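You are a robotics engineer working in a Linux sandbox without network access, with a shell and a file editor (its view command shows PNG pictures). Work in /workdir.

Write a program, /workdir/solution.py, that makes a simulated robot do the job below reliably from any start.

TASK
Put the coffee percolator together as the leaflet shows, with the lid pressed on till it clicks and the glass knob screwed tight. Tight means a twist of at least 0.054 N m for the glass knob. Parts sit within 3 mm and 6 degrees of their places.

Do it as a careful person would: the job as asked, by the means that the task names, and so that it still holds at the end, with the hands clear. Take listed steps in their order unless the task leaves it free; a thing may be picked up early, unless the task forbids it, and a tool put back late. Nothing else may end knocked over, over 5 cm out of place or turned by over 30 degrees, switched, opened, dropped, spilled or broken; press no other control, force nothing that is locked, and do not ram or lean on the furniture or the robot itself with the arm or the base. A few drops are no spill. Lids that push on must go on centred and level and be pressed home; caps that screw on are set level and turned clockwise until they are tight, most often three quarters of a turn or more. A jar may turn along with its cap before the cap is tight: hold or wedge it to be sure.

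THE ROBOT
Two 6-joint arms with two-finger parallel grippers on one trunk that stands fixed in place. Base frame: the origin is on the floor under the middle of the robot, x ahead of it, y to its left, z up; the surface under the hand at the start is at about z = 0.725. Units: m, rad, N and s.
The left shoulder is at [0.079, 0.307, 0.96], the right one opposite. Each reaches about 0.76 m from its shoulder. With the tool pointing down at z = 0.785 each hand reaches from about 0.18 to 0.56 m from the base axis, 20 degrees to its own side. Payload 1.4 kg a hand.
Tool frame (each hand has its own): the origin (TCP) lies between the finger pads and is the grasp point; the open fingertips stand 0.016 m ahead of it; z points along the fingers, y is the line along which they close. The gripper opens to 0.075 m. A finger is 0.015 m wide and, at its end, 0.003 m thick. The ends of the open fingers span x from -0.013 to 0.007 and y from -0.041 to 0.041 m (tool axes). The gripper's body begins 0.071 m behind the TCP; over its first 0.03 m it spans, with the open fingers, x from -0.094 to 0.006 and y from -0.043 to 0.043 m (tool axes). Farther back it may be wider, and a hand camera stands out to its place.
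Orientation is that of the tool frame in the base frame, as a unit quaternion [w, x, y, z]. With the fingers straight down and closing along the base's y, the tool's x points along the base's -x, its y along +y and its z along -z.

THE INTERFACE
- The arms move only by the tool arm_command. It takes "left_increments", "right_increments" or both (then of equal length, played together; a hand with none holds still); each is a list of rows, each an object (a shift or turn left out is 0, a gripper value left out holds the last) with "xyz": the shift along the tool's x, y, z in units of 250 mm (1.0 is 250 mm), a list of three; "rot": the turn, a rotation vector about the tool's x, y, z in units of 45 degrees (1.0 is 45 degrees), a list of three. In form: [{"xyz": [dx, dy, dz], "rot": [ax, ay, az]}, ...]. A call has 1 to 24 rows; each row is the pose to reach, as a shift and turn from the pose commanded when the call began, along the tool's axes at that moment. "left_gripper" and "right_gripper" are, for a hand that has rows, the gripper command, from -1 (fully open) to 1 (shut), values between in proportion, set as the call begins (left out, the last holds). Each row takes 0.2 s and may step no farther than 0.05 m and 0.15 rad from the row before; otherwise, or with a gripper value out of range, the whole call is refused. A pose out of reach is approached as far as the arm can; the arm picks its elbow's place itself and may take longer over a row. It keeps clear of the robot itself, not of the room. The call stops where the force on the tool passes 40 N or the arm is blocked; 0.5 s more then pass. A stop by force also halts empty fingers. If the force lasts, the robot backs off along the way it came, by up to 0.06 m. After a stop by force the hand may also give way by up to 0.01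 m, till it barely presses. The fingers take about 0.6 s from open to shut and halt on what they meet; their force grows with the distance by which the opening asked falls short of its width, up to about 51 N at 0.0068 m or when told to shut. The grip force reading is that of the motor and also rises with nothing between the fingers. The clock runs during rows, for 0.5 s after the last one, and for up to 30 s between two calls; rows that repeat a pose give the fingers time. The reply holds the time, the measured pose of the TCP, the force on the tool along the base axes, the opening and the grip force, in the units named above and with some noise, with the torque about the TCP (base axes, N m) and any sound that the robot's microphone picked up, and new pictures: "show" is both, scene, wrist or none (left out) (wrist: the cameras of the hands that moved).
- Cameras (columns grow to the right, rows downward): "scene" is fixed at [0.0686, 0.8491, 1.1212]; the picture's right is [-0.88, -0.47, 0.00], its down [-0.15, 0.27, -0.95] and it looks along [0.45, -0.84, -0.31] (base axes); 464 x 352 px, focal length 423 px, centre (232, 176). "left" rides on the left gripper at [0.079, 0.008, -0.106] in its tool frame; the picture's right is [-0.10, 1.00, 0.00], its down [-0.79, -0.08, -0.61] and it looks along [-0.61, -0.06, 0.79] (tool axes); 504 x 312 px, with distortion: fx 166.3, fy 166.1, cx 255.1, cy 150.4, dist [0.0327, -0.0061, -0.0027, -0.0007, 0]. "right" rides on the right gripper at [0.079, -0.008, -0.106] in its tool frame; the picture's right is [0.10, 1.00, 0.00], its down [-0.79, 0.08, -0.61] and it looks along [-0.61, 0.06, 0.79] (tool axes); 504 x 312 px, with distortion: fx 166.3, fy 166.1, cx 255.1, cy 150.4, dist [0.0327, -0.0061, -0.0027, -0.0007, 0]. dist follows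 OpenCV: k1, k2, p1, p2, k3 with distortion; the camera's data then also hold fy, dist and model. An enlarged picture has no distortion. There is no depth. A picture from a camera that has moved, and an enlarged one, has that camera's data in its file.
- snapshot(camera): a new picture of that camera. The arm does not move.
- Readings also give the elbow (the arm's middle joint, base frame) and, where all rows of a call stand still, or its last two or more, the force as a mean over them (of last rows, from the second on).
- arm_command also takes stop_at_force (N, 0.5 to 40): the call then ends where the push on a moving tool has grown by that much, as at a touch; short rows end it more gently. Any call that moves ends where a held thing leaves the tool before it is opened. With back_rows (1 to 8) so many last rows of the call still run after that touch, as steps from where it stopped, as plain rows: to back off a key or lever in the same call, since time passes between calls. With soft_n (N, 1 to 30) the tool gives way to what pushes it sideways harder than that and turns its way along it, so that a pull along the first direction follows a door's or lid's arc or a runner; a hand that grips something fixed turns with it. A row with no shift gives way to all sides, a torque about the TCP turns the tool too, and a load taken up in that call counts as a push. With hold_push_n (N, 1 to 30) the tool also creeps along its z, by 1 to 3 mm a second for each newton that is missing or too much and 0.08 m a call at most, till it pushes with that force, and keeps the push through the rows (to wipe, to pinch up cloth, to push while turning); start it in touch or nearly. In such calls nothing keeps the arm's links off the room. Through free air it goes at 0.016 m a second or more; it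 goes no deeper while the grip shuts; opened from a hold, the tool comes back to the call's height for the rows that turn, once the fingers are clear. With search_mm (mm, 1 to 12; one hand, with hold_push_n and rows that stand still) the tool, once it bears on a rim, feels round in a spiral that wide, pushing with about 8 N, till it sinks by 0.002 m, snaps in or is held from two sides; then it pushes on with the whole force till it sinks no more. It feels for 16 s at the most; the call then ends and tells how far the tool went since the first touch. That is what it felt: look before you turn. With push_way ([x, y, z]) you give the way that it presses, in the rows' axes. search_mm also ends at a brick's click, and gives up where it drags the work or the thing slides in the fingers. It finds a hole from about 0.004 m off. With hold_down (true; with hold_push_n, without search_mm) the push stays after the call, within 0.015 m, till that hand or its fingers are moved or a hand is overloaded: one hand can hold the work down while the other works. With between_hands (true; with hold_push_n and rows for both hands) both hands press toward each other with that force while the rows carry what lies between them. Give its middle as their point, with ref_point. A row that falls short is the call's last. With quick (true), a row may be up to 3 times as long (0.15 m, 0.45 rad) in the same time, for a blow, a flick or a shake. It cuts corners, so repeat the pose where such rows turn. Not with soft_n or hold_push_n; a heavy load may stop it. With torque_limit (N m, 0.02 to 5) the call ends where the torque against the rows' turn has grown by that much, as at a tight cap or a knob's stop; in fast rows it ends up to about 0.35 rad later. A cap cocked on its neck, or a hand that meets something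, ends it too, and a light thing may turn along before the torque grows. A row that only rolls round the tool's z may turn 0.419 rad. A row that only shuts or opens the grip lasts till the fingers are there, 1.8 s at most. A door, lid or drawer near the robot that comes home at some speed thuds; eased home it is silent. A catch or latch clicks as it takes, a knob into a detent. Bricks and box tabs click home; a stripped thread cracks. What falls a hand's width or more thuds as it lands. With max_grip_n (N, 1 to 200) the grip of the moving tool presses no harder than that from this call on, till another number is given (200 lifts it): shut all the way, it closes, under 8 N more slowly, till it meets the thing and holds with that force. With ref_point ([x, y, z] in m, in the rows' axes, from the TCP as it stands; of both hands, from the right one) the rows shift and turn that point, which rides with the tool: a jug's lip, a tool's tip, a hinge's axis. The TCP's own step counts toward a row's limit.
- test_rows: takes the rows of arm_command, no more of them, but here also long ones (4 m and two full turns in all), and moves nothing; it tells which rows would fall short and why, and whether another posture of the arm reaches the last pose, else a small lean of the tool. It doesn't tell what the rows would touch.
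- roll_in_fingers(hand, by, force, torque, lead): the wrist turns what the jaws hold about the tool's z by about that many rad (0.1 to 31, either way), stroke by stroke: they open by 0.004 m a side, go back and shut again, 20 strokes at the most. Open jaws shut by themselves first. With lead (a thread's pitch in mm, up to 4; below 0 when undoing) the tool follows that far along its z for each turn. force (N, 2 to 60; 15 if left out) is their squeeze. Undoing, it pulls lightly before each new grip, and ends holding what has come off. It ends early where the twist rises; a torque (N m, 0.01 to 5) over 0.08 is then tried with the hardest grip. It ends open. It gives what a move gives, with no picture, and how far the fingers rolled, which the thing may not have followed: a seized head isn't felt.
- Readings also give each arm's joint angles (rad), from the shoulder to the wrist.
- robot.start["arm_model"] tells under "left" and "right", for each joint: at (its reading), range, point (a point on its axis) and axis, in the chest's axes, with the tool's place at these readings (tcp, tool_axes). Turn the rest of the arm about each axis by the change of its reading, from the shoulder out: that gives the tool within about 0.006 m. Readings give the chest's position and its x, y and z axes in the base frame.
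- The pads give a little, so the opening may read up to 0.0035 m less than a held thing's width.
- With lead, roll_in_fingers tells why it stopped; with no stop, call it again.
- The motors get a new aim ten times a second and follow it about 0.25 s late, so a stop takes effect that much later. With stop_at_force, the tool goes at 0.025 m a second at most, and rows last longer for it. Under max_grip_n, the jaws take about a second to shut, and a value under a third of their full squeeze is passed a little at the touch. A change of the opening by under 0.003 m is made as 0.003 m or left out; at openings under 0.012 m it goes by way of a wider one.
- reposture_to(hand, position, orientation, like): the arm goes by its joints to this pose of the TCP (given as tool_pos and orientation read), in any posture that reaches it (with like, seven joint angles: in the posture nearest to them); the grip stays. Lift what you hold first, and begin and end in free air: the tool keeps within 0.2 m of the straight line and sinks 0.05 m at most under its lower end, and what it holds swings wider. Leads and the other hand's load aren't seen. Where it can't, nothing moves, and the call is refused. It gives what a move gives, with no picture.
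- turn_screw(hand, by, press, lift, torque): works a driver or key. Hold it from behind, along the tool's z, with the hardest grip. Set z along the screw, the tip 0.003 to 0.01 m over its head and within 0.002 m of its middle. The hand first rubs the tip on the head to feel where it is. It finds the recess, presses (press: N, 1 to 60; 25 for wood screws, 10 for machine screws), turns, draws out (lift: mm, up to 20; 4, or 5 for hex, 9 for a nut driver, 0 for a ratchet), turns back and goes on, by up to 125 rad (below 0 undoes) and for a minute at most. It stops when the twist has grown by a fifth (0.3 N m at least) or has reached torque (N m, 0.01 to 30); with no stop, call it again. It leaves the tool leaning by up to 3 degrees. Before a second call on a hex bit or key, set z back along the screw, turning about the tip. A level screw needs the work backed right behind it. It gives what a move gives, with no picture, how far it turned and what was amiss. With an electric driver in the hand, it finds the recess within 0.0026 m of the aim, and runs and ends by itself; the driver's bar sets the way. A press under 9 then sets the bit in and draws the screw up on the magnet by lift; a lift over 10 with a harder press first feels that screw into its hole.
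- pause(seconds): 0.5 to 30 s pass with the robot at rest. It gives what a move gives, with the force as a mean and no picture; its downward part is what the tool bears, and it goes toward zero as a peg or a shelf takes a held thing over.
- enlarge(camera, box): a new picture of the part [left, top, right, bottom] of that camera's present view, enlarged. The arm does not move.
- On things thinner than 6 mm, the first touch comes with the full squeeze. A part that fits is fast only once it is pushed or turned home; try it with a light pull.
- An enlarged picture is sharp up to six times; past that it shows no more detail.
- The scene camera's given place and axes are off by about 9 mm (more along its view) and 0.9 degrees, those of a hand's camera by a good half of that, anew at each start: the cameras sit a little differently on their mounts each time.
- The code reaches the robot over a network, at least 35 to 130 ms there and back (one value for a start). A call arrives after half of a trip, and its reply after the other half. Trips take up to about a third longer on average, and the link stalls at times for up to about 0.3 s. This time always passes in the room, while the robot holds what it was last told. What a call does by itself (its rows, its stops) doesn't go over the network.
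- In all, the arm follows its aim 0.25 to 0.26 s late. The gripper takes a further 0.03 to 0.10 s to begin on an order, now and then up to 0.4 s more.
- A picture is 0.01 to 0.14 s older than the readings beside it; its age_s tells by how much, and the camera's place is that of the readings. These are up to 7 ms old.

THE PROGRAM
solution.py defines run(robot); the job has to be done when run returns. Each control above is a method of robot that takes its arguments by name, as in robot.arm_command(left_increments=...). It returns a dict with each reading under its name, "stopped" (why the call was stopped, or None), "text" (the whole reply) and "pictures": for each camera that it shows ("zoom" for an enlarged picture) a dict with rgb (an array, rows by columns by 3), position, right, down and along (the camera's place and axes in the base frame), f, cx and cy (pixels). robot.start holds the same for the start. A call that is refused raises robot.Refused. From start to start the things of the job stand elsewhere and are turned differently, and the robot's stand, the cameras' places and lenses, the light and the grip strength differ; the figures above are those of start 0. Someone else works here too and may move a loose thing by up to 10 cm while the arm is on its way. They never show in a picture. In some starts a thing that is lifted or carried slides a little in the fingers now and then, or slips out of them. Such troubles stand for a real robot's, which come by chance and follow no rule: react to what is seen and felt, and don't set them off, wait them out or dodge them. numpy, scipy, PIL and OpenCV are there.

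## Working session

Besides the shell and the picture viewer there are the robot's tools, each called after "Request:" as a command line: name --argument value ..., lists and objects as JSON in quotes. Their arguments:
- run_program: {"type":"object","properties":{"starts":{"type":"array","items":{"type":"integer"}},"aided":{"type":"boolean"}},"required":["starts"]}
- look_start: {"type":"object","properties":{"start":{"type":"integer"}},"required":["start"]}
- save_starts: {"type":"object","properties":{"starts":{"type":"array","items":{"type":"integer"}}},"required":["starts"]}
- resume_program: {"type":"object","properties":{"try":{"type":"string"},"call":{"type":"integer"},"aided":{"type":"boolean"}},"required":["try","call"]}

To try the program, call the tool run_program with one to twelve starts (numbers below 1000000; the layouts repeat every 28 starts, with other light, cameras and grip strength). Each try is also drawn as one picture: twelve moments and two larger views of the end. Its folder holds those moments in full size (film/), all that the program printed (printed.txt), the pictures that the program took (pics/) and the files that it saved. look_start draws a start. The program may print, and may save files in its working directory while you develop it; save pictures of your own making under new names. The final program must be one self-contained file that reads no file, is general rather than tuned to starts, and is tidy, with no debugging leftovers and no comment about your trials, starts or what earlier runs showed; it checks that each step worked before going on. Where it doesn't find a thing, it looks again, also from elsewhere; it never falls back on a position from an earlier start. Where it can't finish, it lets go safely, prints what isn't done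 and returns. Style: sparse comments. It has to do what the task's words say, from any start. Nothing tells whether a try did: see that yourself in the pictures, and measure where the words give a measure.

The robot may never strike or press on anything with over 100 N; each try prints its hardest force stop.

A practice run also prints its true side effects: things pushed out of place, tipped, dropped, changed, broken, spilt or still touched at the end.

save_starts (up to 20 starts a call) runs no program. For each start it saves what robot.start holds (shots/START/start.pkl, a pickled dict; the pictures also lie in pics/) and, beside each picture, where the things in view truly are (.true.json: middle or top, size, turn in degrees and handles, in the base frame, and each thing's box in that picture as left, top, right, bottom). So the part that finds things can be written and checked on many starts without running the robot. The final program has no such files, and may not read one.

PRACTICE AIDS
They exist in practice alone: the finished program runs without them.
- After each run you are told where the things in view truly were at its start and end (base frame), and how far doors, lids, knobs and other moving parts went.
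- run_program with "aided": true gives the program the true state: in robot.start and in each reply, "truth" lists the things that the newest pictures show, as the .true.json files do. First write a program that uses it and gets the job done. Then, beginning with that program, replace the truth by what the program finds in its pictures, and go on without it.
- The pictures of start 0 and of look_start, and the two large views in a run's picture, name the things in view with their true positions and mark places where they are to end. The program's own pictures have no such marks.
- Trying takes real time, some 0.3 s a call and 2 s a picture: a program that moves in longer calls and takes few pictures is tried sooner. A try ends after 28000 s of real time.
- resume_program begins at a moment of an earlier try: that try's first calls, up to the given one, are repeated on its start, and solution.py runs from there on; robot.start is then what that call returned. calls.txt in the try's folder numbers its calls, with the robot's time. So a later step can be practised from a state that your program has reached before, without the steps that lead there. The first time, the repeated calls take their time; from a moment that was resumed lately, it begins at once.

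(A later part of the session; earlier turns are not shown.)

View /workdir/v/a.png

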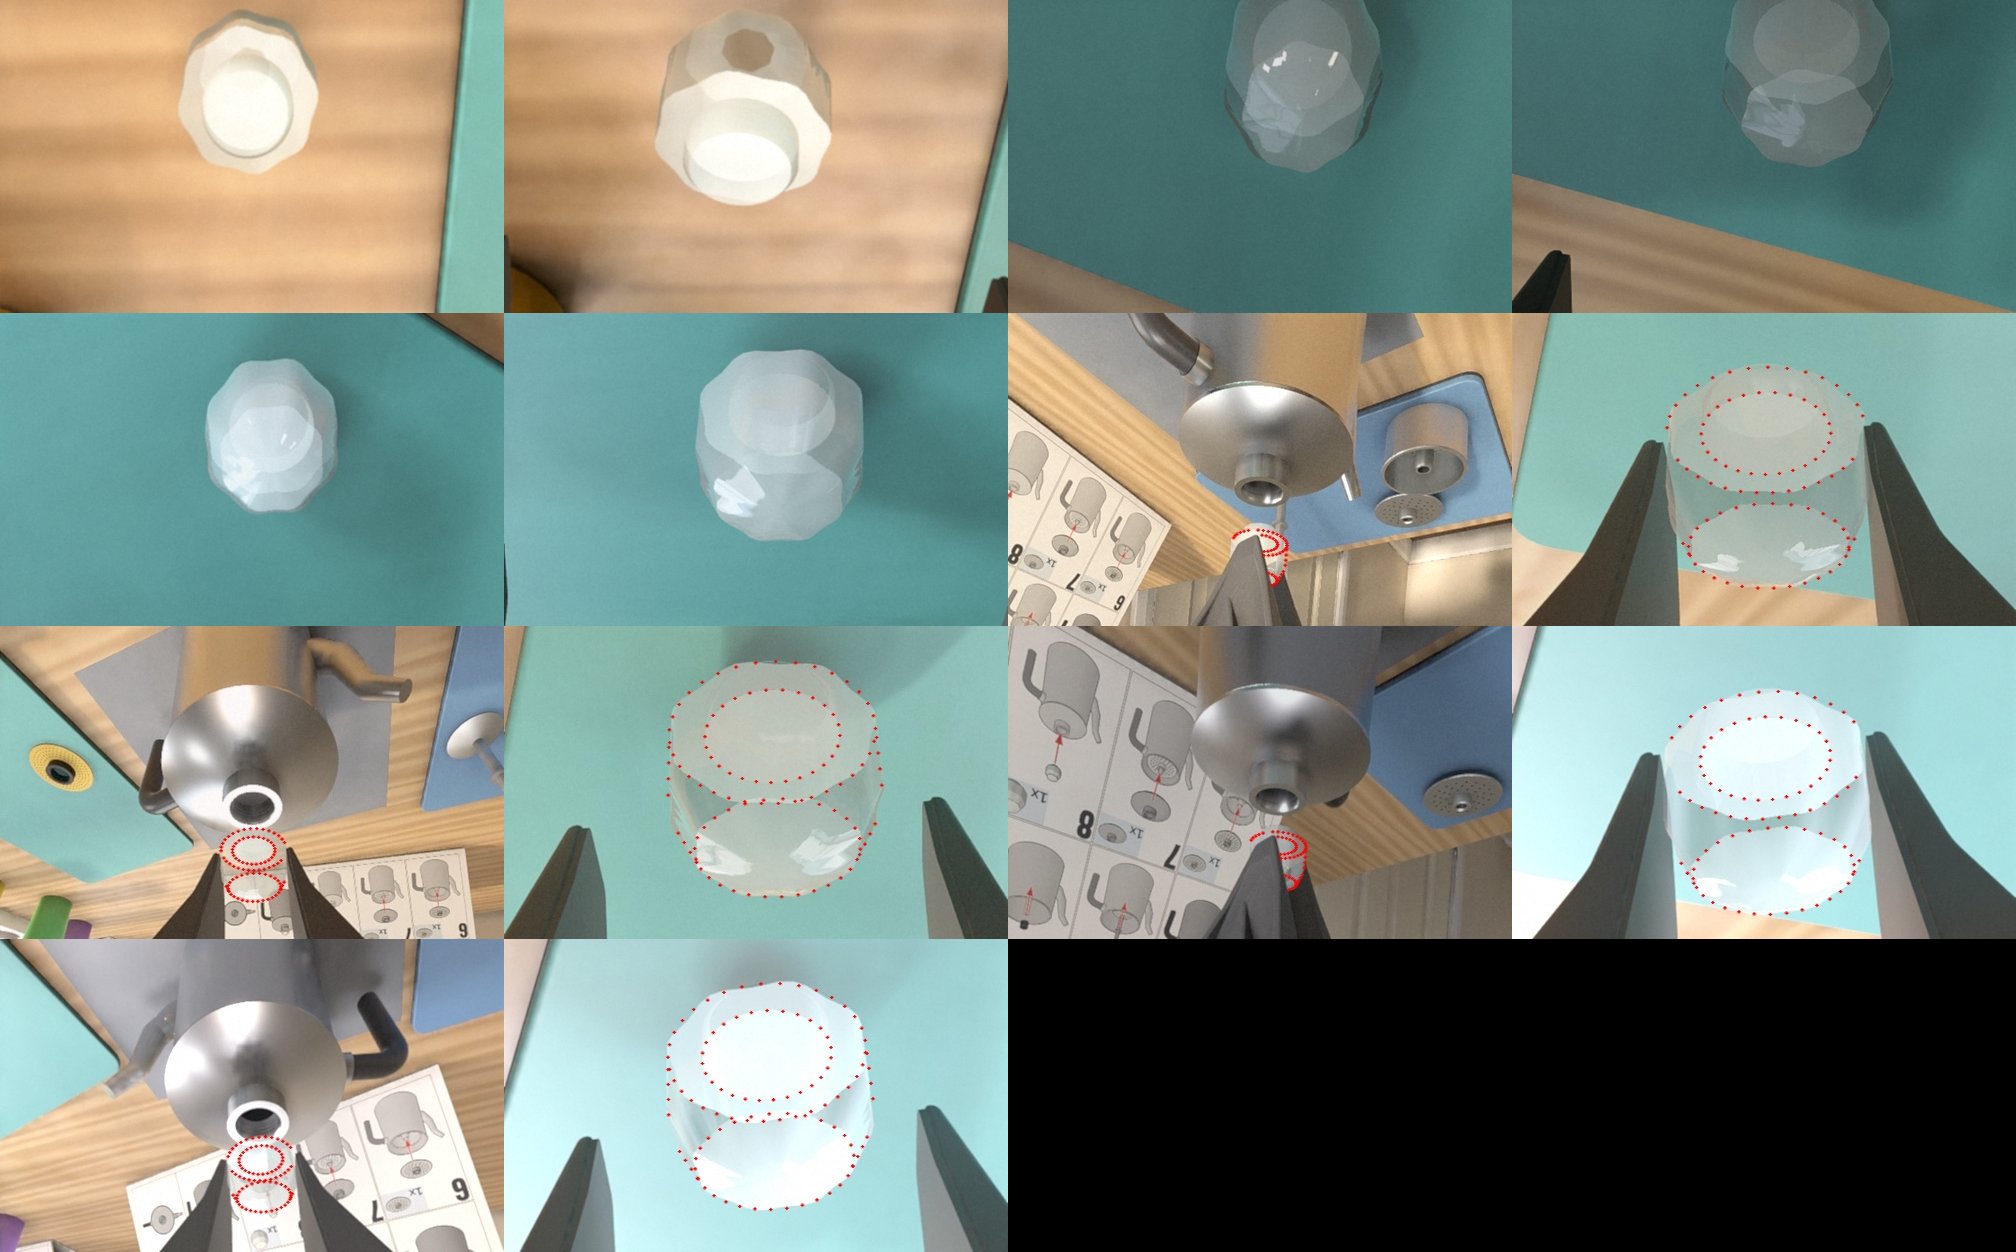

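```bash
cd /workdir; ls; wc -l src/*.py x_*.py
```

```text
__pycache__
build.sh
core.py
det.pkl
fin.pkl
mont.py
parts.pkl
pics
runs
shots
solution.py
src
start0
tr.py
use.sh
v
x_ba.py
x_ba2.py
x_ba3.py
x_collect.py
x_d1.py
x_d2.py
x_d3.py
x_d4.py
x_d5.py
x_data.py
x_dev.py
x_dim.py
x_e1.py
x_e2.py
x_e3.py
x_fin.py
x_hys.py
x_lib.py
x_run.py
x_side.py
x_t1.py
x_t10.py
x_t11.py
x_t2.py
x_t3.py
x_t4.py
x_t5.py
x_t6.py
x_t7.py
x_t8.py
x_t9.py
   154 src/a_base.py
   181 src/b_view.py
   218 src/c1_fit.py
    43 src/c1b_mount.py
    36 src/c2_parts.py
   137 src/d_arm.py
   323 src/e_world.py
   231 src/g_job.py
    48 x_ba.py
    43 x_ba2.py
    40 x_ba3.py
    37 x_collect.py
    30 x_d1.py
    17 x_d2.py
    14 x_d3.py
     7 x_d4.py
    29 x_d5.py
    29 x_data.py
    23 x_dev.py
    54 x_dim.py
    18 x_e1.py
    40 x_e2.py
    24 x_e3.py
    63 x_fin.py
    20 x_hys.py
    95 x_lib.py
    39 x_run.py
    12 x_side.py
    10 x_t1.py
     7 x_t10.py
     9 x_t11.py
    14 x_t2.py
    16 x_t3.py
    12 x_t4.py
    11 x_t5.py
     8 x_t6.py
     8 x_t7.py
    21 x_t8.py
    14 x_t9.py
  2135 total
```

```bash
cd /workdir; cat src/a_base.py src/b_view.py
```

```text
"""Assemble a coffee percolator: stem, spring, basket, filter disc, spreader plate, lid, knob."""
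from collections import namedtuple

import cv2
import numpy as np
from scipy.linalg import block_diag
from scipy.spatial.transform import Rotation

cv2.setNumThreads(1)
MM = 1e-3
TABLE = 0.725
BOARD = TABLE + 8 * MM
UP = np.array([0.0, 0.0, 1.0])
HANDS = ("left", "right")
TIP = np.array([0.0, 0.0, 0.016])

Pose = namedtuple("Pose", "p R")
STILL = Pose(np.zeros(3), np.eye(3))


class Trouble(Exception):
    """A step did not work."""


# ---------------------------------------------------------------- geometry

def norm(v):
    return np.linalg.norm(v, axis=-1)


def unit(v):
    return v / np.maximum(norm(v), 1e-12)[..., None]


def turn(rotvec):
    return Rotation.from_rotvec(rotvec).as_matrix()


def rotvec(R):
    return Rotation.from_matrix(R).as_rotvec()


def angle(a, b):
    return np.degrees(np.arctan2(norm(np.cross(a, b)), np.sum(a * b, -1)))


def swing(a, b):
    """The least rotation that takes direction a to direction b."""
    side = np.cross(a, b)
    return turn((unit(side) if norm(side) > 1e-9 else np.array([1.0, 0, 0])) * np.radians(angle(a, b)))


def level(way):
    return np.stack([np.cos(way), np.sin(way), 0 * way], -1)


def compose(a, b):
    return Pose(a.p + b.p @ a.R.T, a.R @ b.R)


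def invert(a):
    return Pose(-a.p @ a.R, a.R.T)


def shifted(a, by):
    return Pose(a.p + by, a.R)


def tool_axes(way, pitch, roll=0.0):
    """Fingers down, leaning by pitch (degrees) toward this way (rad)."""
    return (turn(np.multiply.outer(way, UP)) @ turn(np.multiply.outer(np.radians(180 - pitch), [0, 1, 0]))
            @ turn(UP * np.radians(roll)))


def combinations(*values):
    return [v.ravel() for v in np.meshgrid(*values, indexing="ij")]


# ---------------------------------------------------------------- kinematics

SHOULDER = {"left": np.array([0.06, 0.3, 0.96]), "right": np.array([0.06, -0.3, 0.96])}
OFFSET, UPPER, FORE, CRANK, WRIST = 0.02, 0.264, 0.2522, 0.2402, 0.074
HAND = np.array([0.0443, 0.0, 0.1662])
LOW = np.array([-1.7, -1.2, 0.55, -1.536, 0.1, -2.059])
HIGH = np.array([1.7, 2.059, 2.8, 1.536, 3.04, 2.059])


def heading(hand, p):
    return np.arctan2(p[1] - SHOULDER[hand][1], p[0] - SHOULDER[hand][0])


def forward(hand, q):
    out, side = np.array([np.cos(q[0]), np.sin(q[0]), 0]), np.array([-np.sin(q[0]), np.cos(q[0]), 0])
    upper, fore, wrist = (out * np.sin(t) + UP * np.cos(t) for t in (q[1], q[1] + q[2] - CRANK, q[1] + q[2] + q[3]))
    z = wrist * np.sin(q[4]) - side * np.cos(q[4])
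    x = np.cross(side, wrist)
    x = x * np.cos(q[5]) + np.cross(z, x) * np.sin(q[5])
    R = np.stack([x, np.cross(z, x), z], 1)
    return Pose(SHOULDER[hand] + OFFSET * out + UPPER * upper + FORE * fore + WRIST * wrist + R @ HAND, R)


def inverse(hand, pose):
    """Joint angles for one pose or a stack of poses; out of reach, the elbow comes out straight."""
    p, R = pose
    w, z = p - R @ HAND - SHOULDER[hand], R[..., 2]
    yaw = np.arctan2(w[..., 1], w[..., 0])
    out = np.stack([np.cos(yaw), np.sin(yaw), 0 * yaw], -1)
    side = np.cross(UP, out)
    t = np.arctan2(np.sum(z * out, -1), z[..., 2]) % (2 * np.pi)
    r, h = np.sum(w * out, -1) - OFFSET - WRIST * np.sin(t), w[..., 2] - WRIST * np.cos(t)
    bend = np.arccos(np.clip((r * r + h * h - UPPER ** 2 - FORE ** 2) / (2 * UPPER * FORE), -1, 1))
    lift = np.arctan2(r, h) - np.arctan2(FORE * np.sin(bend), UPPER + FORE * np.cos(bend))
    x = unit(np.cross(side, z))
    roll = np.arctan2(np.sum(np.cross(x, R[..., 0]) * z, -1), np.sum(x * R[..., 0], -1))
    across = np.arccos(np.clip(-np.sum(z * side, -1), -1, 1))
    return np.stack([yaw, lift, bend + CRANK, t - lift - bend - CRANK, across, roll], -1)


def joint_margin(q):
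    return np.minimum(q - LOW, HIGH - q).min(-1)


def sag(q):
    """Lever arms of the hand's weight about the three pitch joints."""
    wrist = 0.12 * np.sin(q[..., 1] + q[..., 2] + q[..., 3])
    elbow = wrist + FORE * np.sin(q[..., 1] + q[..., 2] - CRANK)
    return np.stack([0 * wrist, elbow + UPPER * np.sin(q[..., 1]), elbow, wrist, 0 * wrist, 0 * wrist], -1)


class Calibration:
    """How one arm and its camera truly lie: joint offsets, sag, the camera's turn and shift on its mount."""
    MEAN = np.r_[np.zeros(6), 0.04, 0.025, 0.06, np.zeros(6)]
    SPREAD = np.r_[0.02, 0.015, 0.015, 0.04, 0.03, 0.03, [0.015] * 3, [0.006] * 3, [0.005] * 3]

    def __init__(self, hand, mount):
        self.hand, self.given_mount, self.values = hand, mount, self.MEAN.copy()
        self.local = STILL  # what is left over near the present place of work

    def error(self, q):
        return self.values[:6] + np.r_[0, self.values[6:9], 0, 0] * sag(q)

    def true(self, read):
        q = inverse(self.hand, read)
        rest = compose(invert(forward(self.hand, q)), read)
        return compose(self.local, compose(forward(self.hand, q + self.error(q)), rest))

    def joints(self, true):
        q = inverse(self.hand, compose(invert(self.local), true))
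        return q - self.error(q - self.error(q))

    def mount(self):
        """The camera in the tool frame; its turn is taken about the fingertips, which it sees."""
        R = turn(self.values[9:12])
        return compose(Pose(self.values[12:] + TIP - R @ TIP, R), self.given_mount)


# ---------------------------------------------------------------- pictures

def camera_pose(picture):
    u, _, v = np.linalg.svd(np.stack([picture[k] for k in ("right", "down", "along")], 1))
    return Pose(np.array(picture["position"], float), u @ v)


class View:
    """A hand camera's picture, placed by the arm's calibration."""

    def __init__(self, picture, calibration, gap):
        self.rgb, self.calibration, self.gap = picture["rgb"], calibration, gap
        self.f = np.array([picture["f"], picture.get("fy", picture["f"])])
        self.centre = np.array([picture["cx"], picture["cy"]]) - 0.5
        self.dist = picture.get("dist")
        self.size = np.array(self.rgb.shape[1::-1])
        self.read = compose(camera_pose(picture), invert(calibration.given_mount))
        self.smoothed = {}
        self.other_hand = None
        self.place()

    def place(self):
        self.tool = self.calibration.true(self.read)
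        self.p, self.R = compose(self.tool, self.calibration.mount())

    def move(self, motion):
        self.tool = compose(motion, self.tool)
        self.p, self.R = compose(motion, Pose(self.p, self.R))

    def project(self, points):
        c = (points - self.p) @ self.R
        xy = np.clip(c[..., :2] / np.maximum(c[..., 2:], 1e-4), -2.2, 2.2)
        if self.dist is not None:
            k1, k2, p1, p2, _ = self.dist
            x, y = xy[..., 0], xy[..., 1]
            r = x * x + y * y
            g = 1 + k1 * r + k2 * r * r
            xy = np.stack([x * g + 2 * p1 * x * y + p2 * (r + 2 * x * x),
                           y * g + p1 * (r + 2 * y * y) + 2 * p2 * x * y], -1)
        return xy * self.f + self.centre

    def contains(self, uv, margin=2):
        return ((uv >= margin) & (uv < self.size - 1 - margin)).all(-1)

    def pixel(self, point):
        """The width that one pixel covers at this point."""
        return (point - self.p) @ self.R[:, 2] / self.f[0]

    def tones(self, sigma):
        sigma = round(sigma, 1)
        if sigma not in self.smoothed:
            self.smoothed = dict(list(self.smoothed.items())[-4:])
            self.smoothed[sigma] = cv2.GaussianBlur(np.log(self.rgb.astype(np.float32) + 20), (0, 0), sigma)
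        return self.smoothed[sigma]

    def unblocked(self):
        """A mask of the pixels that the hand does not cover."""
        mask = np.full(self.rgb.shape[:2], 255, np.uint8)
        for piece in hand_pieces(self.gap):
            uv = self.project(self.tool.p + piece @ self.tool.R.T)
            cv2.fillConvexPoly(mask, cv2.convexHull(uv.astype(np.int32)), 0)
        return cv2.erode(mask, np.ones((9, 9), np.uint8), borderValue=0)


def sample(image, uv, mode=cv2.INTER_LINEAR):
    uv = uv.astype(np.float32)
    return cv2.remap(image, uv[..., 0], uv[..., 1], mode)


# Sections through a finger: place along the tool's z, far edge, near edge, thickness.
FINGER = MM * np.array([[16, -8, 6, 3], [-14, -37, 6, 8], [-40, -62, 7, 17], [-60, -96, 7, 23], [-71, -96, 7, 23]])


def hand_pieces(gap):
    """The fingers and the gripper's body as convex pieces in the tool frame."""
    pieces = [np.array([[x, side * (gap / 2 + y), z] for z, far, near, thick in FINGER[k:k + 2]
                        for x in (far, near) for y in (0, thick)])
              for side in (-1, 1) for k in range(len(FINGER) - 1)]
    return pieces + [np.array([[x, y, z] for x in (-0.094, 0.008) for y in (-0.05, 0.05) for z in (-0.068, -0.13)])]


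class Map:
    """A level grid onto which pictures are laid."""

    def __init__(self, low, high, step):
        self.low, self.step = np.array(low), step
        self.xy = np.stack(np.meshgrid(*(np.arange(a, b, step) for a, b in zip(low, high)), indexing="ij"), -1)

    def points(self, z):
        return np.dstack([self.xy, np.full(self.xy.shape[:2], z)])

    def lay(self, view, z):
        uv = view.project(self.points(z))
        return sample(view.rgb, uv, cv2.INTER_CUBIC), sample(view.unblocked(), uv, cv2.INTER_NEAREST) > 0

    def mosaic(self, views):
        """The median of the views' tones at the height of the boards, and where there is any."""
        layers = []
        for view in views:
            rgb, seen = self.lay(view, BOARD)
            seen &= norm(self.points(BOARD) - view.p) < 0.55
            layers.append(np.where(seen[..., None], np.log(rgb.astype(np.float32) + 20), np.inf))
        layers = np.sort(layers, 0)
        count = np.isfinite(layers).sum(0, keepdims=True)
        tones = sum(np.take_along_axis(layers, np.maximum(k, 0), 0)[0] for k in ((count - 1) // 2, count // 2)) / 2
        return np.where(count[0] > 0, tones, 3).astype(np.float32), count[0, ..., 0] > 0

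    def pick(self, layer, points):
        cell = np.clip((points[..., :2] - self.low) / self.step + 0.5, 0, np.array(layer.shape[:2]) - 1).astype(int)
        return layer[cell[..., 0], cell[..., 1]]

    def place(self, columns_rows):
        return self.low + np.asarray(columns_rows)[..., ::-1] * self.step


# ---------------------------------------------------------------- calibration from the table's texture

def table_features(view):
    grid = Map(view.p[:2] - [0.25, 0.45], view.p[:2] + [0.5, 0.45], 1.2 * MM)
    rgb, seen = grid.lay(view, TABLE)
    seen &= norm(grid.points(TABLE) - view.p) < 0.6
    grey = cv2.cvtColor(rgb, cv2.COLOR_RGB2GRAY)
    grey = cv2.convertScaleAbs(grey, alpha=120 / max(np.median(grey[seen]), 10))
    keys, marks = cv2.SIFT_create(900, contrastThreshold=0.008, edgeThreshold=15).detectAndCompute(
        grey, cv2.erode(seen.astype(np.uint8), np.ones((9, 9), np.uint8)))
    if len(keys) < 12:
        return None
    xy = grid.place([k.pt for k in keys])
    return xy, unit((np.c_[xy, np.full(len(xy), TABLE)] - view.p) @ view.R), marks


def match_features(a, b):
    pairs = np.array([(m.queryIdx, m.trainIdx) for m, n in cv2.BFMatcher().knnMatch(a[2], b[2], k=2)
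                      if m.distance < 0.8 * n.distance and norm(a[0][m.queryIdx] - b[0][m.trainIdx]) < 0.08])
    if len(pairs) < 12:
        return []
    _, good = cv2.findHomography(a[0][pairs[:, 0]], b[0][pairs[:, 1]], cv2.RANSAC, 3 * MM)
    if good is None or good.sum() < 12:
        return []
    pairs = pairs[good[:, 0] > 0]
    return [(a[1][i], b[1][j]) for i, j in pairs[::len(pairs) // 50 + 1]]


def calibrate(views, calibrations):
    """Set the arms' errors so that all pictures agree on the table top. Returns the misfit that is left."""
    features = [table_features(v) for v in views]
    matches = [(i, j, a, b) for i in range(len(views)) for j in range(i) if features[i] and features[j]
               for a, b in match_features(features[i], features[j])]
    if len(matches) < 200:
        return np.inf
    first, second, ray_a, ray_b = (np.array(column) for column in zip(*matches))
    mean, spread = np.array([c.values for c in calibrations]), np.tile(Calibration.SPREAD, (len(calibrations), 1))
    spread[:, 9:] = [0.003] * 3 + [0.2 * MM] * 3

    def misfit(x):
        for c, values in zip(calibrations, mean + spread * x.reshape(mean.shape)):
            c.values = values
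        for v in views:
            v.place()
        p, R = np.array([v.p for v in views]), np.array([v.R for v in views])
        spots, ranges = [], 0
        for index, ray in ((first, ray_a), (second, ray_b)):
            d = np.einsum("nij,nj->ni", R[index], ray)
            t = (TABLE - p[index, 2]) / d[:, 2]
            spots.append((p[index] + d * t[:, None])[:, :2])
            ranges = ranges + t
        slip = (spots[0] - spots[1]) * (0.7 / ranges)[:, None] / MM
        # A feature above the table slips along this way only, so the two ways are weighed apart.
        way = unit((p[first, :2] - spots[0]) / (p[first, 2:] - TABLE) - (p[second, :2] - spots[0]) / (p[second, 2:] - TABLE))
        return np.r_[np.sum(slip * way, 1), slip[:, 0] * way[:, 1] - slip[:, 1] * way[:, 0]]

    x = np.zeros(mean.size)
    for k in range(14):
        r = misfit(x)
        if k % 4 == 0:
            J = np.stack([(misfit(x + 0.01 * e) - r) / 0.01 for e in np.eye(len(x))], 1)
        w = 0.03 / (1 + (r / max(0.7, 20 * 0.65 ** k)) ** 2)
        x -= np.linalg.solve(J.T @ (J * w[:, None]) + np.eye(len(x)), J.T @ (w * r) + x)
    return np.median(np.abs(misfit(x))) * MM
```

```bash
cd /workdir; cat src/c1_fit.py src/c1b_mount.py src/c2_parts.py
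```

```text
# ---------------------------------------------------------------- fitting round parts to edges

class Shape:
    """A solid of revolution (mm): its section, the circles that show as edges, the walls that show in outline."""
    GRAIN = 0.25 * MM
    PAD = 160

    def __init__(self, name, section, circles=(), walls=(), grips=(), blur=0.0, clear=False):
        self.name, self.blur, self.clear = name, blur * MM, clear
        self.section, self.circles, self.walls, self.grips = (np.array(v, float) * MM for v in (section, circles, walls, grips))
        self.radius, self.height = self.section.max(0)
        air = np.ones((int(self.height / self.GRAIN) + 2 * self.PAD, int(self.radius / self.GRAIN) + self.PAD), np.uint8)
        cv2.fillPoly(air, [np.round(self.section / self.GRAIN + [0, self.PAD]).astype(np.int32)], 0)
        self.field = cv2.distanceTransform(air, cv2.DIST_L2, 5) * self.GRAIN

    def distance(self, local):
        """How far these points are from the solid: 0 inside, and too little beyond 40 mm."""
        r, z = np.hypot(local[..., 0], local[..., 1]) / self.GRAIN + 0.5, local[..., 2] / self.GRAIN + self.PAD + 0.5
        row, column = np.clip(z, 0, len(self.field) - 1), np.minimum(r, self.field.shape[1] - 1)
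        return self.field[row.astype(int), column.astype(int)] + 0.7 * self.GRAIN * np.hypot(z - row, r - column)

    def edges(self, eye):
        """Points, tangents and outward nudges of all edges as seen from this point, in the shape's frame."""
        points, tangents, nudges = [], [], []
        for r, z in self.circles:
            a = np.linspace(0, 2 * np.pi, int(12 + 1500 * r), endpoint=False)
            points.append(r * level(a) + z * UP)
            tangents.append(level(a + np.pi / 2))
            nudges.append(np.zeros((len(a), 3)))
        for r0, z0, r1, z1 in self.walls:
            c = (r0 + (r1 - r0) * (eye[2] - z0) / (z1 - z0)) / max(norm(eye[:2]), 1e-6)
            for side in (-1, 1) if abs(c) < 0.95 else ():
                out = level(np.arctan2(eye[1], eye[0]) + side * np.arccos(c))
                foot, top = r0 * out + z0 * UP, r1 * out + z1 * UP
                n = int(np.clip(norm(top - foot) / (2.5 * MM), 4, 24))
                points.append(foot + (top - foot) * ((np.arange(n) + 0.5) / n)[:, None])
                tangents.append(np.tile(unit(top - foot), (n, 1)))
                nudges.append(np.tile(0.5 * MM * out, (n, 1)))
        return np.vstack(points), np.vstack(tangents), np.vstack(nudges)


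class Body:
    """A shape at a place: p is the middle of its foot."""

    def __init__(self, shape, p, axis=UP, score=0.0):
        self.shape, self.p, self.axis, self.score = shape, np.array(p, float), unit(np.array(axis, float)), score
        self.R = swing(UP, self.axis)

    def at(self, height):
        return self.p + height * self.axis

    @property
    def middle(self):
        return self.at(self.shape.height / 2)

    @property
    def top(self):
        return self.at(self.shape.height)

    @property
    def tilt(self):
        return angle(self.axis, UP)

    @property
    def lowest(self):
        r, z = self.shape.section.T
        return self.p[2] + (z * self.axis[2] - r * norm(self.axis[:2])).min()

    def moved(self, motion):
        return Body(self.shape, motion.p + motion.R @ self.p, motion.R @ self.axis, self.score)

    def shifted(self, by):
        return Body(self.shape, self.p + by, self.axis, self.score)

    def set_on(self, z):
        return self.shifted((z - self.lowest) * UP)

    def distance(self, points):
        return self.shape.distance((points - self.p) @ self.R)

    def hull(self):
        ring = level(np.linspace(0, 2 * np.pi, 16, endpoint=False))
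        return self.p + np.vstack([r * ring + z * UP for r, z in self.shape.section]) @ self.R.T

    def outline(self, view, others=()):
        """The edge points that this view can show, with their tangents."""
        points, tangents, nudges = (v @ self.R.T for v in self.shape.edges((view.p - self.p) @ self.R))
        points = points + self.p
        rays = (points + nudges)[:, None] + unit(view.p - points)[:, None] * np.arange(MM, 0.11, 0.6 * MM)[:, None]
        blocked = np.zeros(len(points), bool)
        for tool, gap in filter(None, [(view.tool, view.gap), view.other_hand]):
            blocked |= in_fingers((rays[:, ::3] - tool.p) @ tool.R, gap, 1.2 * MM).any(1)
        for body in (*others, self):
            if not body.shape.clear:
                blocked |= (body.distance(rays) == 0).sum(1) > 1
        return points[~blocked], tangents[~blocked]


def in_fingers(local, gap, room):
    x, y, z = local[..., 0], np.abs(local[..., 1]) - gap / 2, local[..., 2]
    far, near, thick = (np.interp(-z, -FINGER[:, 0], FINGER[:, k]) for k in (1, 2, 3))
    return (z < FINGER[0, 0] + room) & (x > far - room) & (x < near + room) & (y > -room) & (y < thick + room)


def normals(view, points, tangents):
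    uv = view.project(points)
    along = unit(view.project(points + 1e-4 * tangents) - uv)
    return uv, along[:, ::-1] * [1, -1]


def edge_field(view, sigma):
    """Edge directions as doubled angles, with a strength that levels off."""
    tones = view.tones(sigma)
    gx, gy = (cv2.Sobel(tones, cv2.CV_32F, dx, 1 - dx, scale=sigma / 8) for dx in (1, 0))
    xx, yy, xy = (gx * gx).mean(2), (gy * gy).mean(2), (gx * gy).mean(2)
    return np.dstack([xx - yy, 2 * xy]) / (xx + yy + 0.03 ** 2)[..., None]


def sweep(view, field, points, tangents, shifts):
    """How well the outline lies on edges after each shift."""
    keep = slice(None, None, len(points) // 130 + 1)
    points, tangents = points[keep], tangents[keep]
    n = normals(view, points, tangents)[1]
    doubled = np.c_[n[:, 0] ** 2 - n[:, 1] ** 2, 2 * n[:, 0] * n[:, 1]]
    uv = view.project(points + shifts[:, None])
    return (sample(field, uv) * doubled).sum(2).mean(1)


def find_edges(view, points, tangents, reach, sigma):
    """For each point: its normal, the offset (px) to the best edge along it, and that edge's strength."""
    uv, n = normals(view, points, tangents)
    step = sigma / 2
    s = np.arange(-int(reach / step) - 3, int(reach / step) + 4) * step
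    tones = view.tones(0.8 * sigma)
    strip = sum(sample(tones, (uv + n[:, ::-1] * [t, -t] * sigma)[:, None] + n[:, None] * s[:, None]) for t in (-2, 0, 2)) / 3
    slope = np.sqrt(((strip[:, 2:] - strip[:, :-2]) ** 2).mean(2))
    before, here, after = slope[:, :-2], slope[:, 1:-1], slope[:, 2:]
    strength = here ** 2 / (here ** 2 + 0.03 ** 2) * ((here >= before) & (here > after))
    s = s[2:-2]
    k = np.arange(len(uv)), (strength * here ** 0.2 * np.exp(-(s / reach) ** 2)).argmax(1)
    bend = np.minimum(2 * (before[k] - 2 * here[k] + after[k]), -1e-9)
    offset = s[k[1]] + step * np.clip((before[k] - after[k]) / bend, -0.5, 0.5)
    return uv, n, offset, strength[k] * view.contains(uv, 3)


# How far a guess may be off: in a plane and out of it, each as a shift (m) and a tilt (degrees).
Doubt = namedtuple("Doubt", "shift tilt off_shift off_tilt normal", defaults=(90, UP))


def refine(body, views, doubt, reach=2 * MM, others=(), prior=None):
    """Pull a body onto the edges in the views."""
    prior = prior or body
    pivot = body.shape.height / 2
    for width in reach * np.array([1, 0.7, 0.45, 0.3, 0.15, 0, 0]):
        data, found, total = [], 0.0, 0
        for view in views:
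            points, tangents = body.outline(view, others)
            pixel = view.pixel(body.middle)
            if len(points) < 8 or pixel <= 0:
                continue
            fine = max(1.0, body.shape.blur / pixel)
            span = max(width / pixel, 2.2 * fine)
            uv, n, offset, strength = find_edges(view, points, tangents, span, max(1.0, span / 5))
            motions = [*np.eye(3), *(np.cross(e, points - body.at(pivot)) for e in body.R.T[:2])]
            J = np.stack([((view.project(points + 1e-5 * m) - uv) * n).sum(1) / 1e-5 for m in motions], 1)
            data.append((J, offset, strength, span))
            found += (strength * np.exp(-(offset / (1.5 * fine)) ** 2)).sum()
            total += max(view.contains(uv, 3).sum(), 0.6 * len(uv))
        if not data:
            return Body(body.shape, body.p, body.axis)
        across, hinge = np.outer(doubt.normal, doubt.normal), np.cross(doubt.normal, prior.axis) @ body.R[:, :2]
        stiffness = block_diag((np.eye(3) - across) / doubt.shift ** 2 + across / doubt.off_shift ** 2,
                               np.eye(2) / np.radians(doubt.tilt) ** 2 + np.outer(hinge, hinge) / np.radians(doubt.off_tilt) ** 2)
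        off = np.r_[body.at(pivot) - prior.at(pivot), np.cross(prior.axis, body.axis) @ body.R[:, :2]]
        x = np.zeros(5)
        for _ in range(4):
            H, g = stiffness, -stiffness @ off
            for J, offset, strength, span in data:
                w = 0.3 * strength / ((0.3 * span) ** 2 + (offset - J @ x) ** 2)
                H, g = H + J.T @ (J * w[:, None]), g + J.T @ (w * offset)
            x = np.linalg.solve(H, g)
        axis = turn(body.R[:, :2] @ x[3:]) @ body.axis
        body = Body(body.shape, body.at(pivot) + x[:3] - pivot * axis, axis, found / total)
    return body


def peaks(scores, places, apart, count):
    chosen = []
    for k in np.argsort(-scores)[:2000]:
        if not chosen or norm(places[chosen] - places[k]).min() > apart:
            chosen.append(k)
            if len(chosen) == count:
                break
    return chosen


def grid(reach, step):
    axes = [np.arange(-int(r / step), int(r / step) + 1) * step for r in reach]
    return np.stack(np.meshgrid(*axes, indexing="ij"), -1).reshape(-1, 3)


def locate(guesses, views, doubt, others=(), starts=3):
    """The best fit near any of these guesses."""
    reach = 1.5 * np.array([doubt.shift, doubt.shift, doubt.off_shift])
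    step = max(reach[0] / 12, 0.8 * MM)
    shifts = grid(reach / [1, 1, 2], step) * [1, 1, 2] @ swing(UP, doubt.normal).T
    fields = [edge_field(v, np.clip(0.6 * step / v.pixel(guesses[0].middle), 1, 12)) for v in views]
    options = []
    for guess in guesses:
        outlines = [guess.outline(v, others) for v in views]
        scores = sum((sweep(v, f, *o, shifts) for v, f, o in zip(views, fields, outlines) if len(o[0]) > 8), 0 * shifts[:, 0])
        options += [(scores[k], guess, shifts[k]) for k in peaks(scores, shifts, 2.5 * step, starts)]
    options.sort(key=lambda option: -option[0])
    fits = [refine(guess.shifted(shift), views, doubt, max(1.5 * step, guess.shape.radius / 12), others, guess)
            for _, guess, shift in options[:starts + len(guesses) // 4]]
    return max(fits, key=lambda body: body.score)


# ---------------------------------------------------------------- calibration of a camera's mount

# A finger's outline as its camera sees it (mm, y from the pad's face): along the pad, and along the back.
FINGER_OUTLINE = ([(6.7, 0.1, 16), (-4.1, 0.1, 16), (-15.3, 0.1, 4), (-23, 0.1, -8), (-31.9, 0.1, -24)],
                  [(6.7, 0.1, 16), (6.7, 2.9, 16), (6.7, 5, 4), (6.7, 7.75, -11.25), (6.7, 13.5, -25), (6.7, 18.9, -38)])


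def finger_outline(view):
    lines = [(MM * np.array(line) + [0, view.gap / 2, 0]) * [1, side, 1] for line in FINGER_OUTLINE for side in (-1, 1)]
    pieces = [(a, b) for line in lines for a, b in zip(line, line[1:])]
    points = np.vstack([np.linspace(a, b, 9)[1:-1] for a, b in pieces])
    tangents = np.repeat([unit(b - a) for a, b in pieces], 7, 0)
    return view.tool.p + points @ view.tool.R.T, tangents @ view.tool.R.T


def calibrate_mount(views, calibration):
    """Place the camera on the hand so that the fingers show where they are. Returns the share of edges that fit."""
    def place(x):
        calibration.values[9:] = Calibration.SPREAD[9:] * x
        for v in views:
            v.place()

    place(np.zeros(6))
    shifts = grid([15 * MM] * 3, MM)
    scores = sum(sweep(v, edge_field(v, 3), *finger_outline(v), shifts @ v.tool.R.T) for v in views)
    x = np.r_[0, 0, 0, -shifts[scores.argmax()] / Calibration.SPREAD[12:]]
    for reach in (12, 8, 6, 4, 3, 2.5, 2.5):
        place(x)
        edges = [find_edges(v, *finger_outline(v), reach, max(1, reach / 5)) for v in views]
        uv, n, offset, strength = (np.concatenate(column) for column in zip(*edges))
        J = []
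        for e in 0.01 * np.eye(6):
            place(x + e)
            J.append(((np.vstack([v.project(finger_outline(v)[0]) for v in views]) - uv) * n).sum(1) / 0.01)
        J, step = np.array(J).T, np.zeros(6)
        for _ in range(4):
            w = 0.3 * strength / ((0.25 * reach) ** 2 + (offset - J @ step) ** 2)
            step = np.linalg.solve(J.T @ (J * w[:, None]) + np.eye(6), J.T @ (w * offset) - x)
        x += step
    place(x)
    return np.mean(strength * np.exp(-(offset / 1.5) ** 2))


# ---------------------------------------------------------------- the parts
# A grip is its height on the part, the width there, and how far it lies behind the fingertips; the first is best.

POT = Shape("pot", [(0, 0), (52.4, 0), (47.5, 132), (48.1, 132), (48.1, 135), (45.1, 135), (49.5, 5), (0, 5)],
            [(48.1, 135), (45.1, 135), (52.4, 0)], [(52.4, 2, 47.5, 130)])
COVERED = Shape("pot", [(0, 0), (52.4, 0), (47.5, 132), (49.5, 134.3), (49.5, 136.3), (15.9, 148), (15.9, 161), (11.5, 161),
                        (11.5, 146), (0, 146)],
                [(49.5, 136.3), (15.9, 161), (11.5, 161), (15.9, 148), (52.4, 0)], [(52.4, 2, 47.5, 125), (15.9, 149, 15.9, 160)])
HANDLE = MM * np.array([(66, 121), (79, 118), (88, 104), (87, 85), (87, 67), (86, 50)])
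SPOUT = MM * np.array([(-57, 45), (-64, 66), (-70, 88), (-77, 109), (-86, 126)])
STEM = Shape("pump stem", [(0, 0), (24, 0), (24, 1.5), (4.4, 11), (4.4, 58), (8.5, 58), (8.5, 60), (4.4, 60), (4.4, 139),
                           (3.3, 142), (0, 142)],
             [(24.1, 1), (8.5, 59.8), (2.3, 142)], [(4.45, 13, 4.45, 56), (4.45, 62, 4.45, 138)],
             [(126, 9, 10), (85, 9, 5), (110, 9, 3), (42, 9, 7), (1, 48, 7)])
SPRING = Shape("spring", [(5.6, 0), (7.1, 0), (7.1, 16), (5.6, 16)],
               [(7.1, 15), (5.6, 15), (7.1, 0.5)], [(7.1, 1, 7.1, 15)], [(12, 15, 5), (8, 15, 3), (8, 15, 1.5)], blur=0.3)
BASKET = Shape("basket", [(5, 0), (31, 0), (33.9, 2.7), (34.9, 38), (35.9, 38), (35.9, 40), (33.2, 40), (32, 3), (7.5, 3),
                          (7.5, 34), (6.6, 37), (5, 37)],
               [(35.9, 40), (33.2, 40), (33.9, 2.7), (6.6, 37), (5, 37)], [(33.9, 4, 34.9, 37)], [(27, 15, 8)])
DISC = Shape("filter disc", [(9.4, 0), (28.4, 0), (28.4, 2.4), (12.3, 2.4), (12.3, 11), (9.4, 11)],
             [(28.4, 1.9), (12.3, 2.4), (12.3, 11), (9.4, 11)], [(12.3, 3, 12.3, 10)], [(8.5, 25, 2), (9.5, 25, 2)])
PLATE = Shape("spreader plate", [(5.2, 0), (31, 0), (31, 5), (37.4, 5), (37.4, 6.9), (8.9, 6.9), (8.9, 18), (6.5, 18), (5.2, 16.4)],
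              [(37.4, 6.9), (8.9, 18), (5.2, 16.4), (8.9, 6.9)], [(8.9, 8, 8.9, 17)], [(14, 18, 3), (15, 18, 3)])
LID = Shape("lid", [(11.5, 18), (42, 6), (42, 0), (44.5, 0), (44.5, 6.3), (49.5, 6.3), (49.5, 8.3), (15.9, 20), (15.9, 33), (11.5, 33)],
            [(49.5, 8.3), (15.9, 33), (11.5, 33), (15.9, 20)], [(15.9, 21, 15.9, 32)], [(28, 32, 4), (29, 32, 4)])
KNOB = Shape("glass knob", [(0, 0), (10, 0), (10, 7), (15.4, 7), (15.3, 20), (11.5, 28), (5, 31), (0, 31)],
             [(10.1, 7), (15.4, 7), (11.5, 27.8)], [(15.4, 8, 15.3, 20), (15.3, 20, 11.5, 27.8)],
             [(17, 31, 5), (15, 31, 5)], blur=0.5, clear=True)
PARTS = (STEM, SPRING, BASKET, DISC, PLATE, LID, KNOB)

# The height of each part's foot over the pot's foot once it is in place.
SEAT = {STEM: 4 * MM, SPRING: 65 * MM, BASKET: 81 * MM, DISC: 84 * MM, PLATE: 115 * MM, LID: 128 * MM, KNOB: 154 * MM}
# The same, where the part waits to be measured before it goes in.
STAGE = {STEM: 143 * MM, SPRING: 157 * MM, BASKET: 170 * MM, DISC: 170 * MM, PLATE: 172 * MM, LID: 165 * MM, KNOB: 180 * MM}
```

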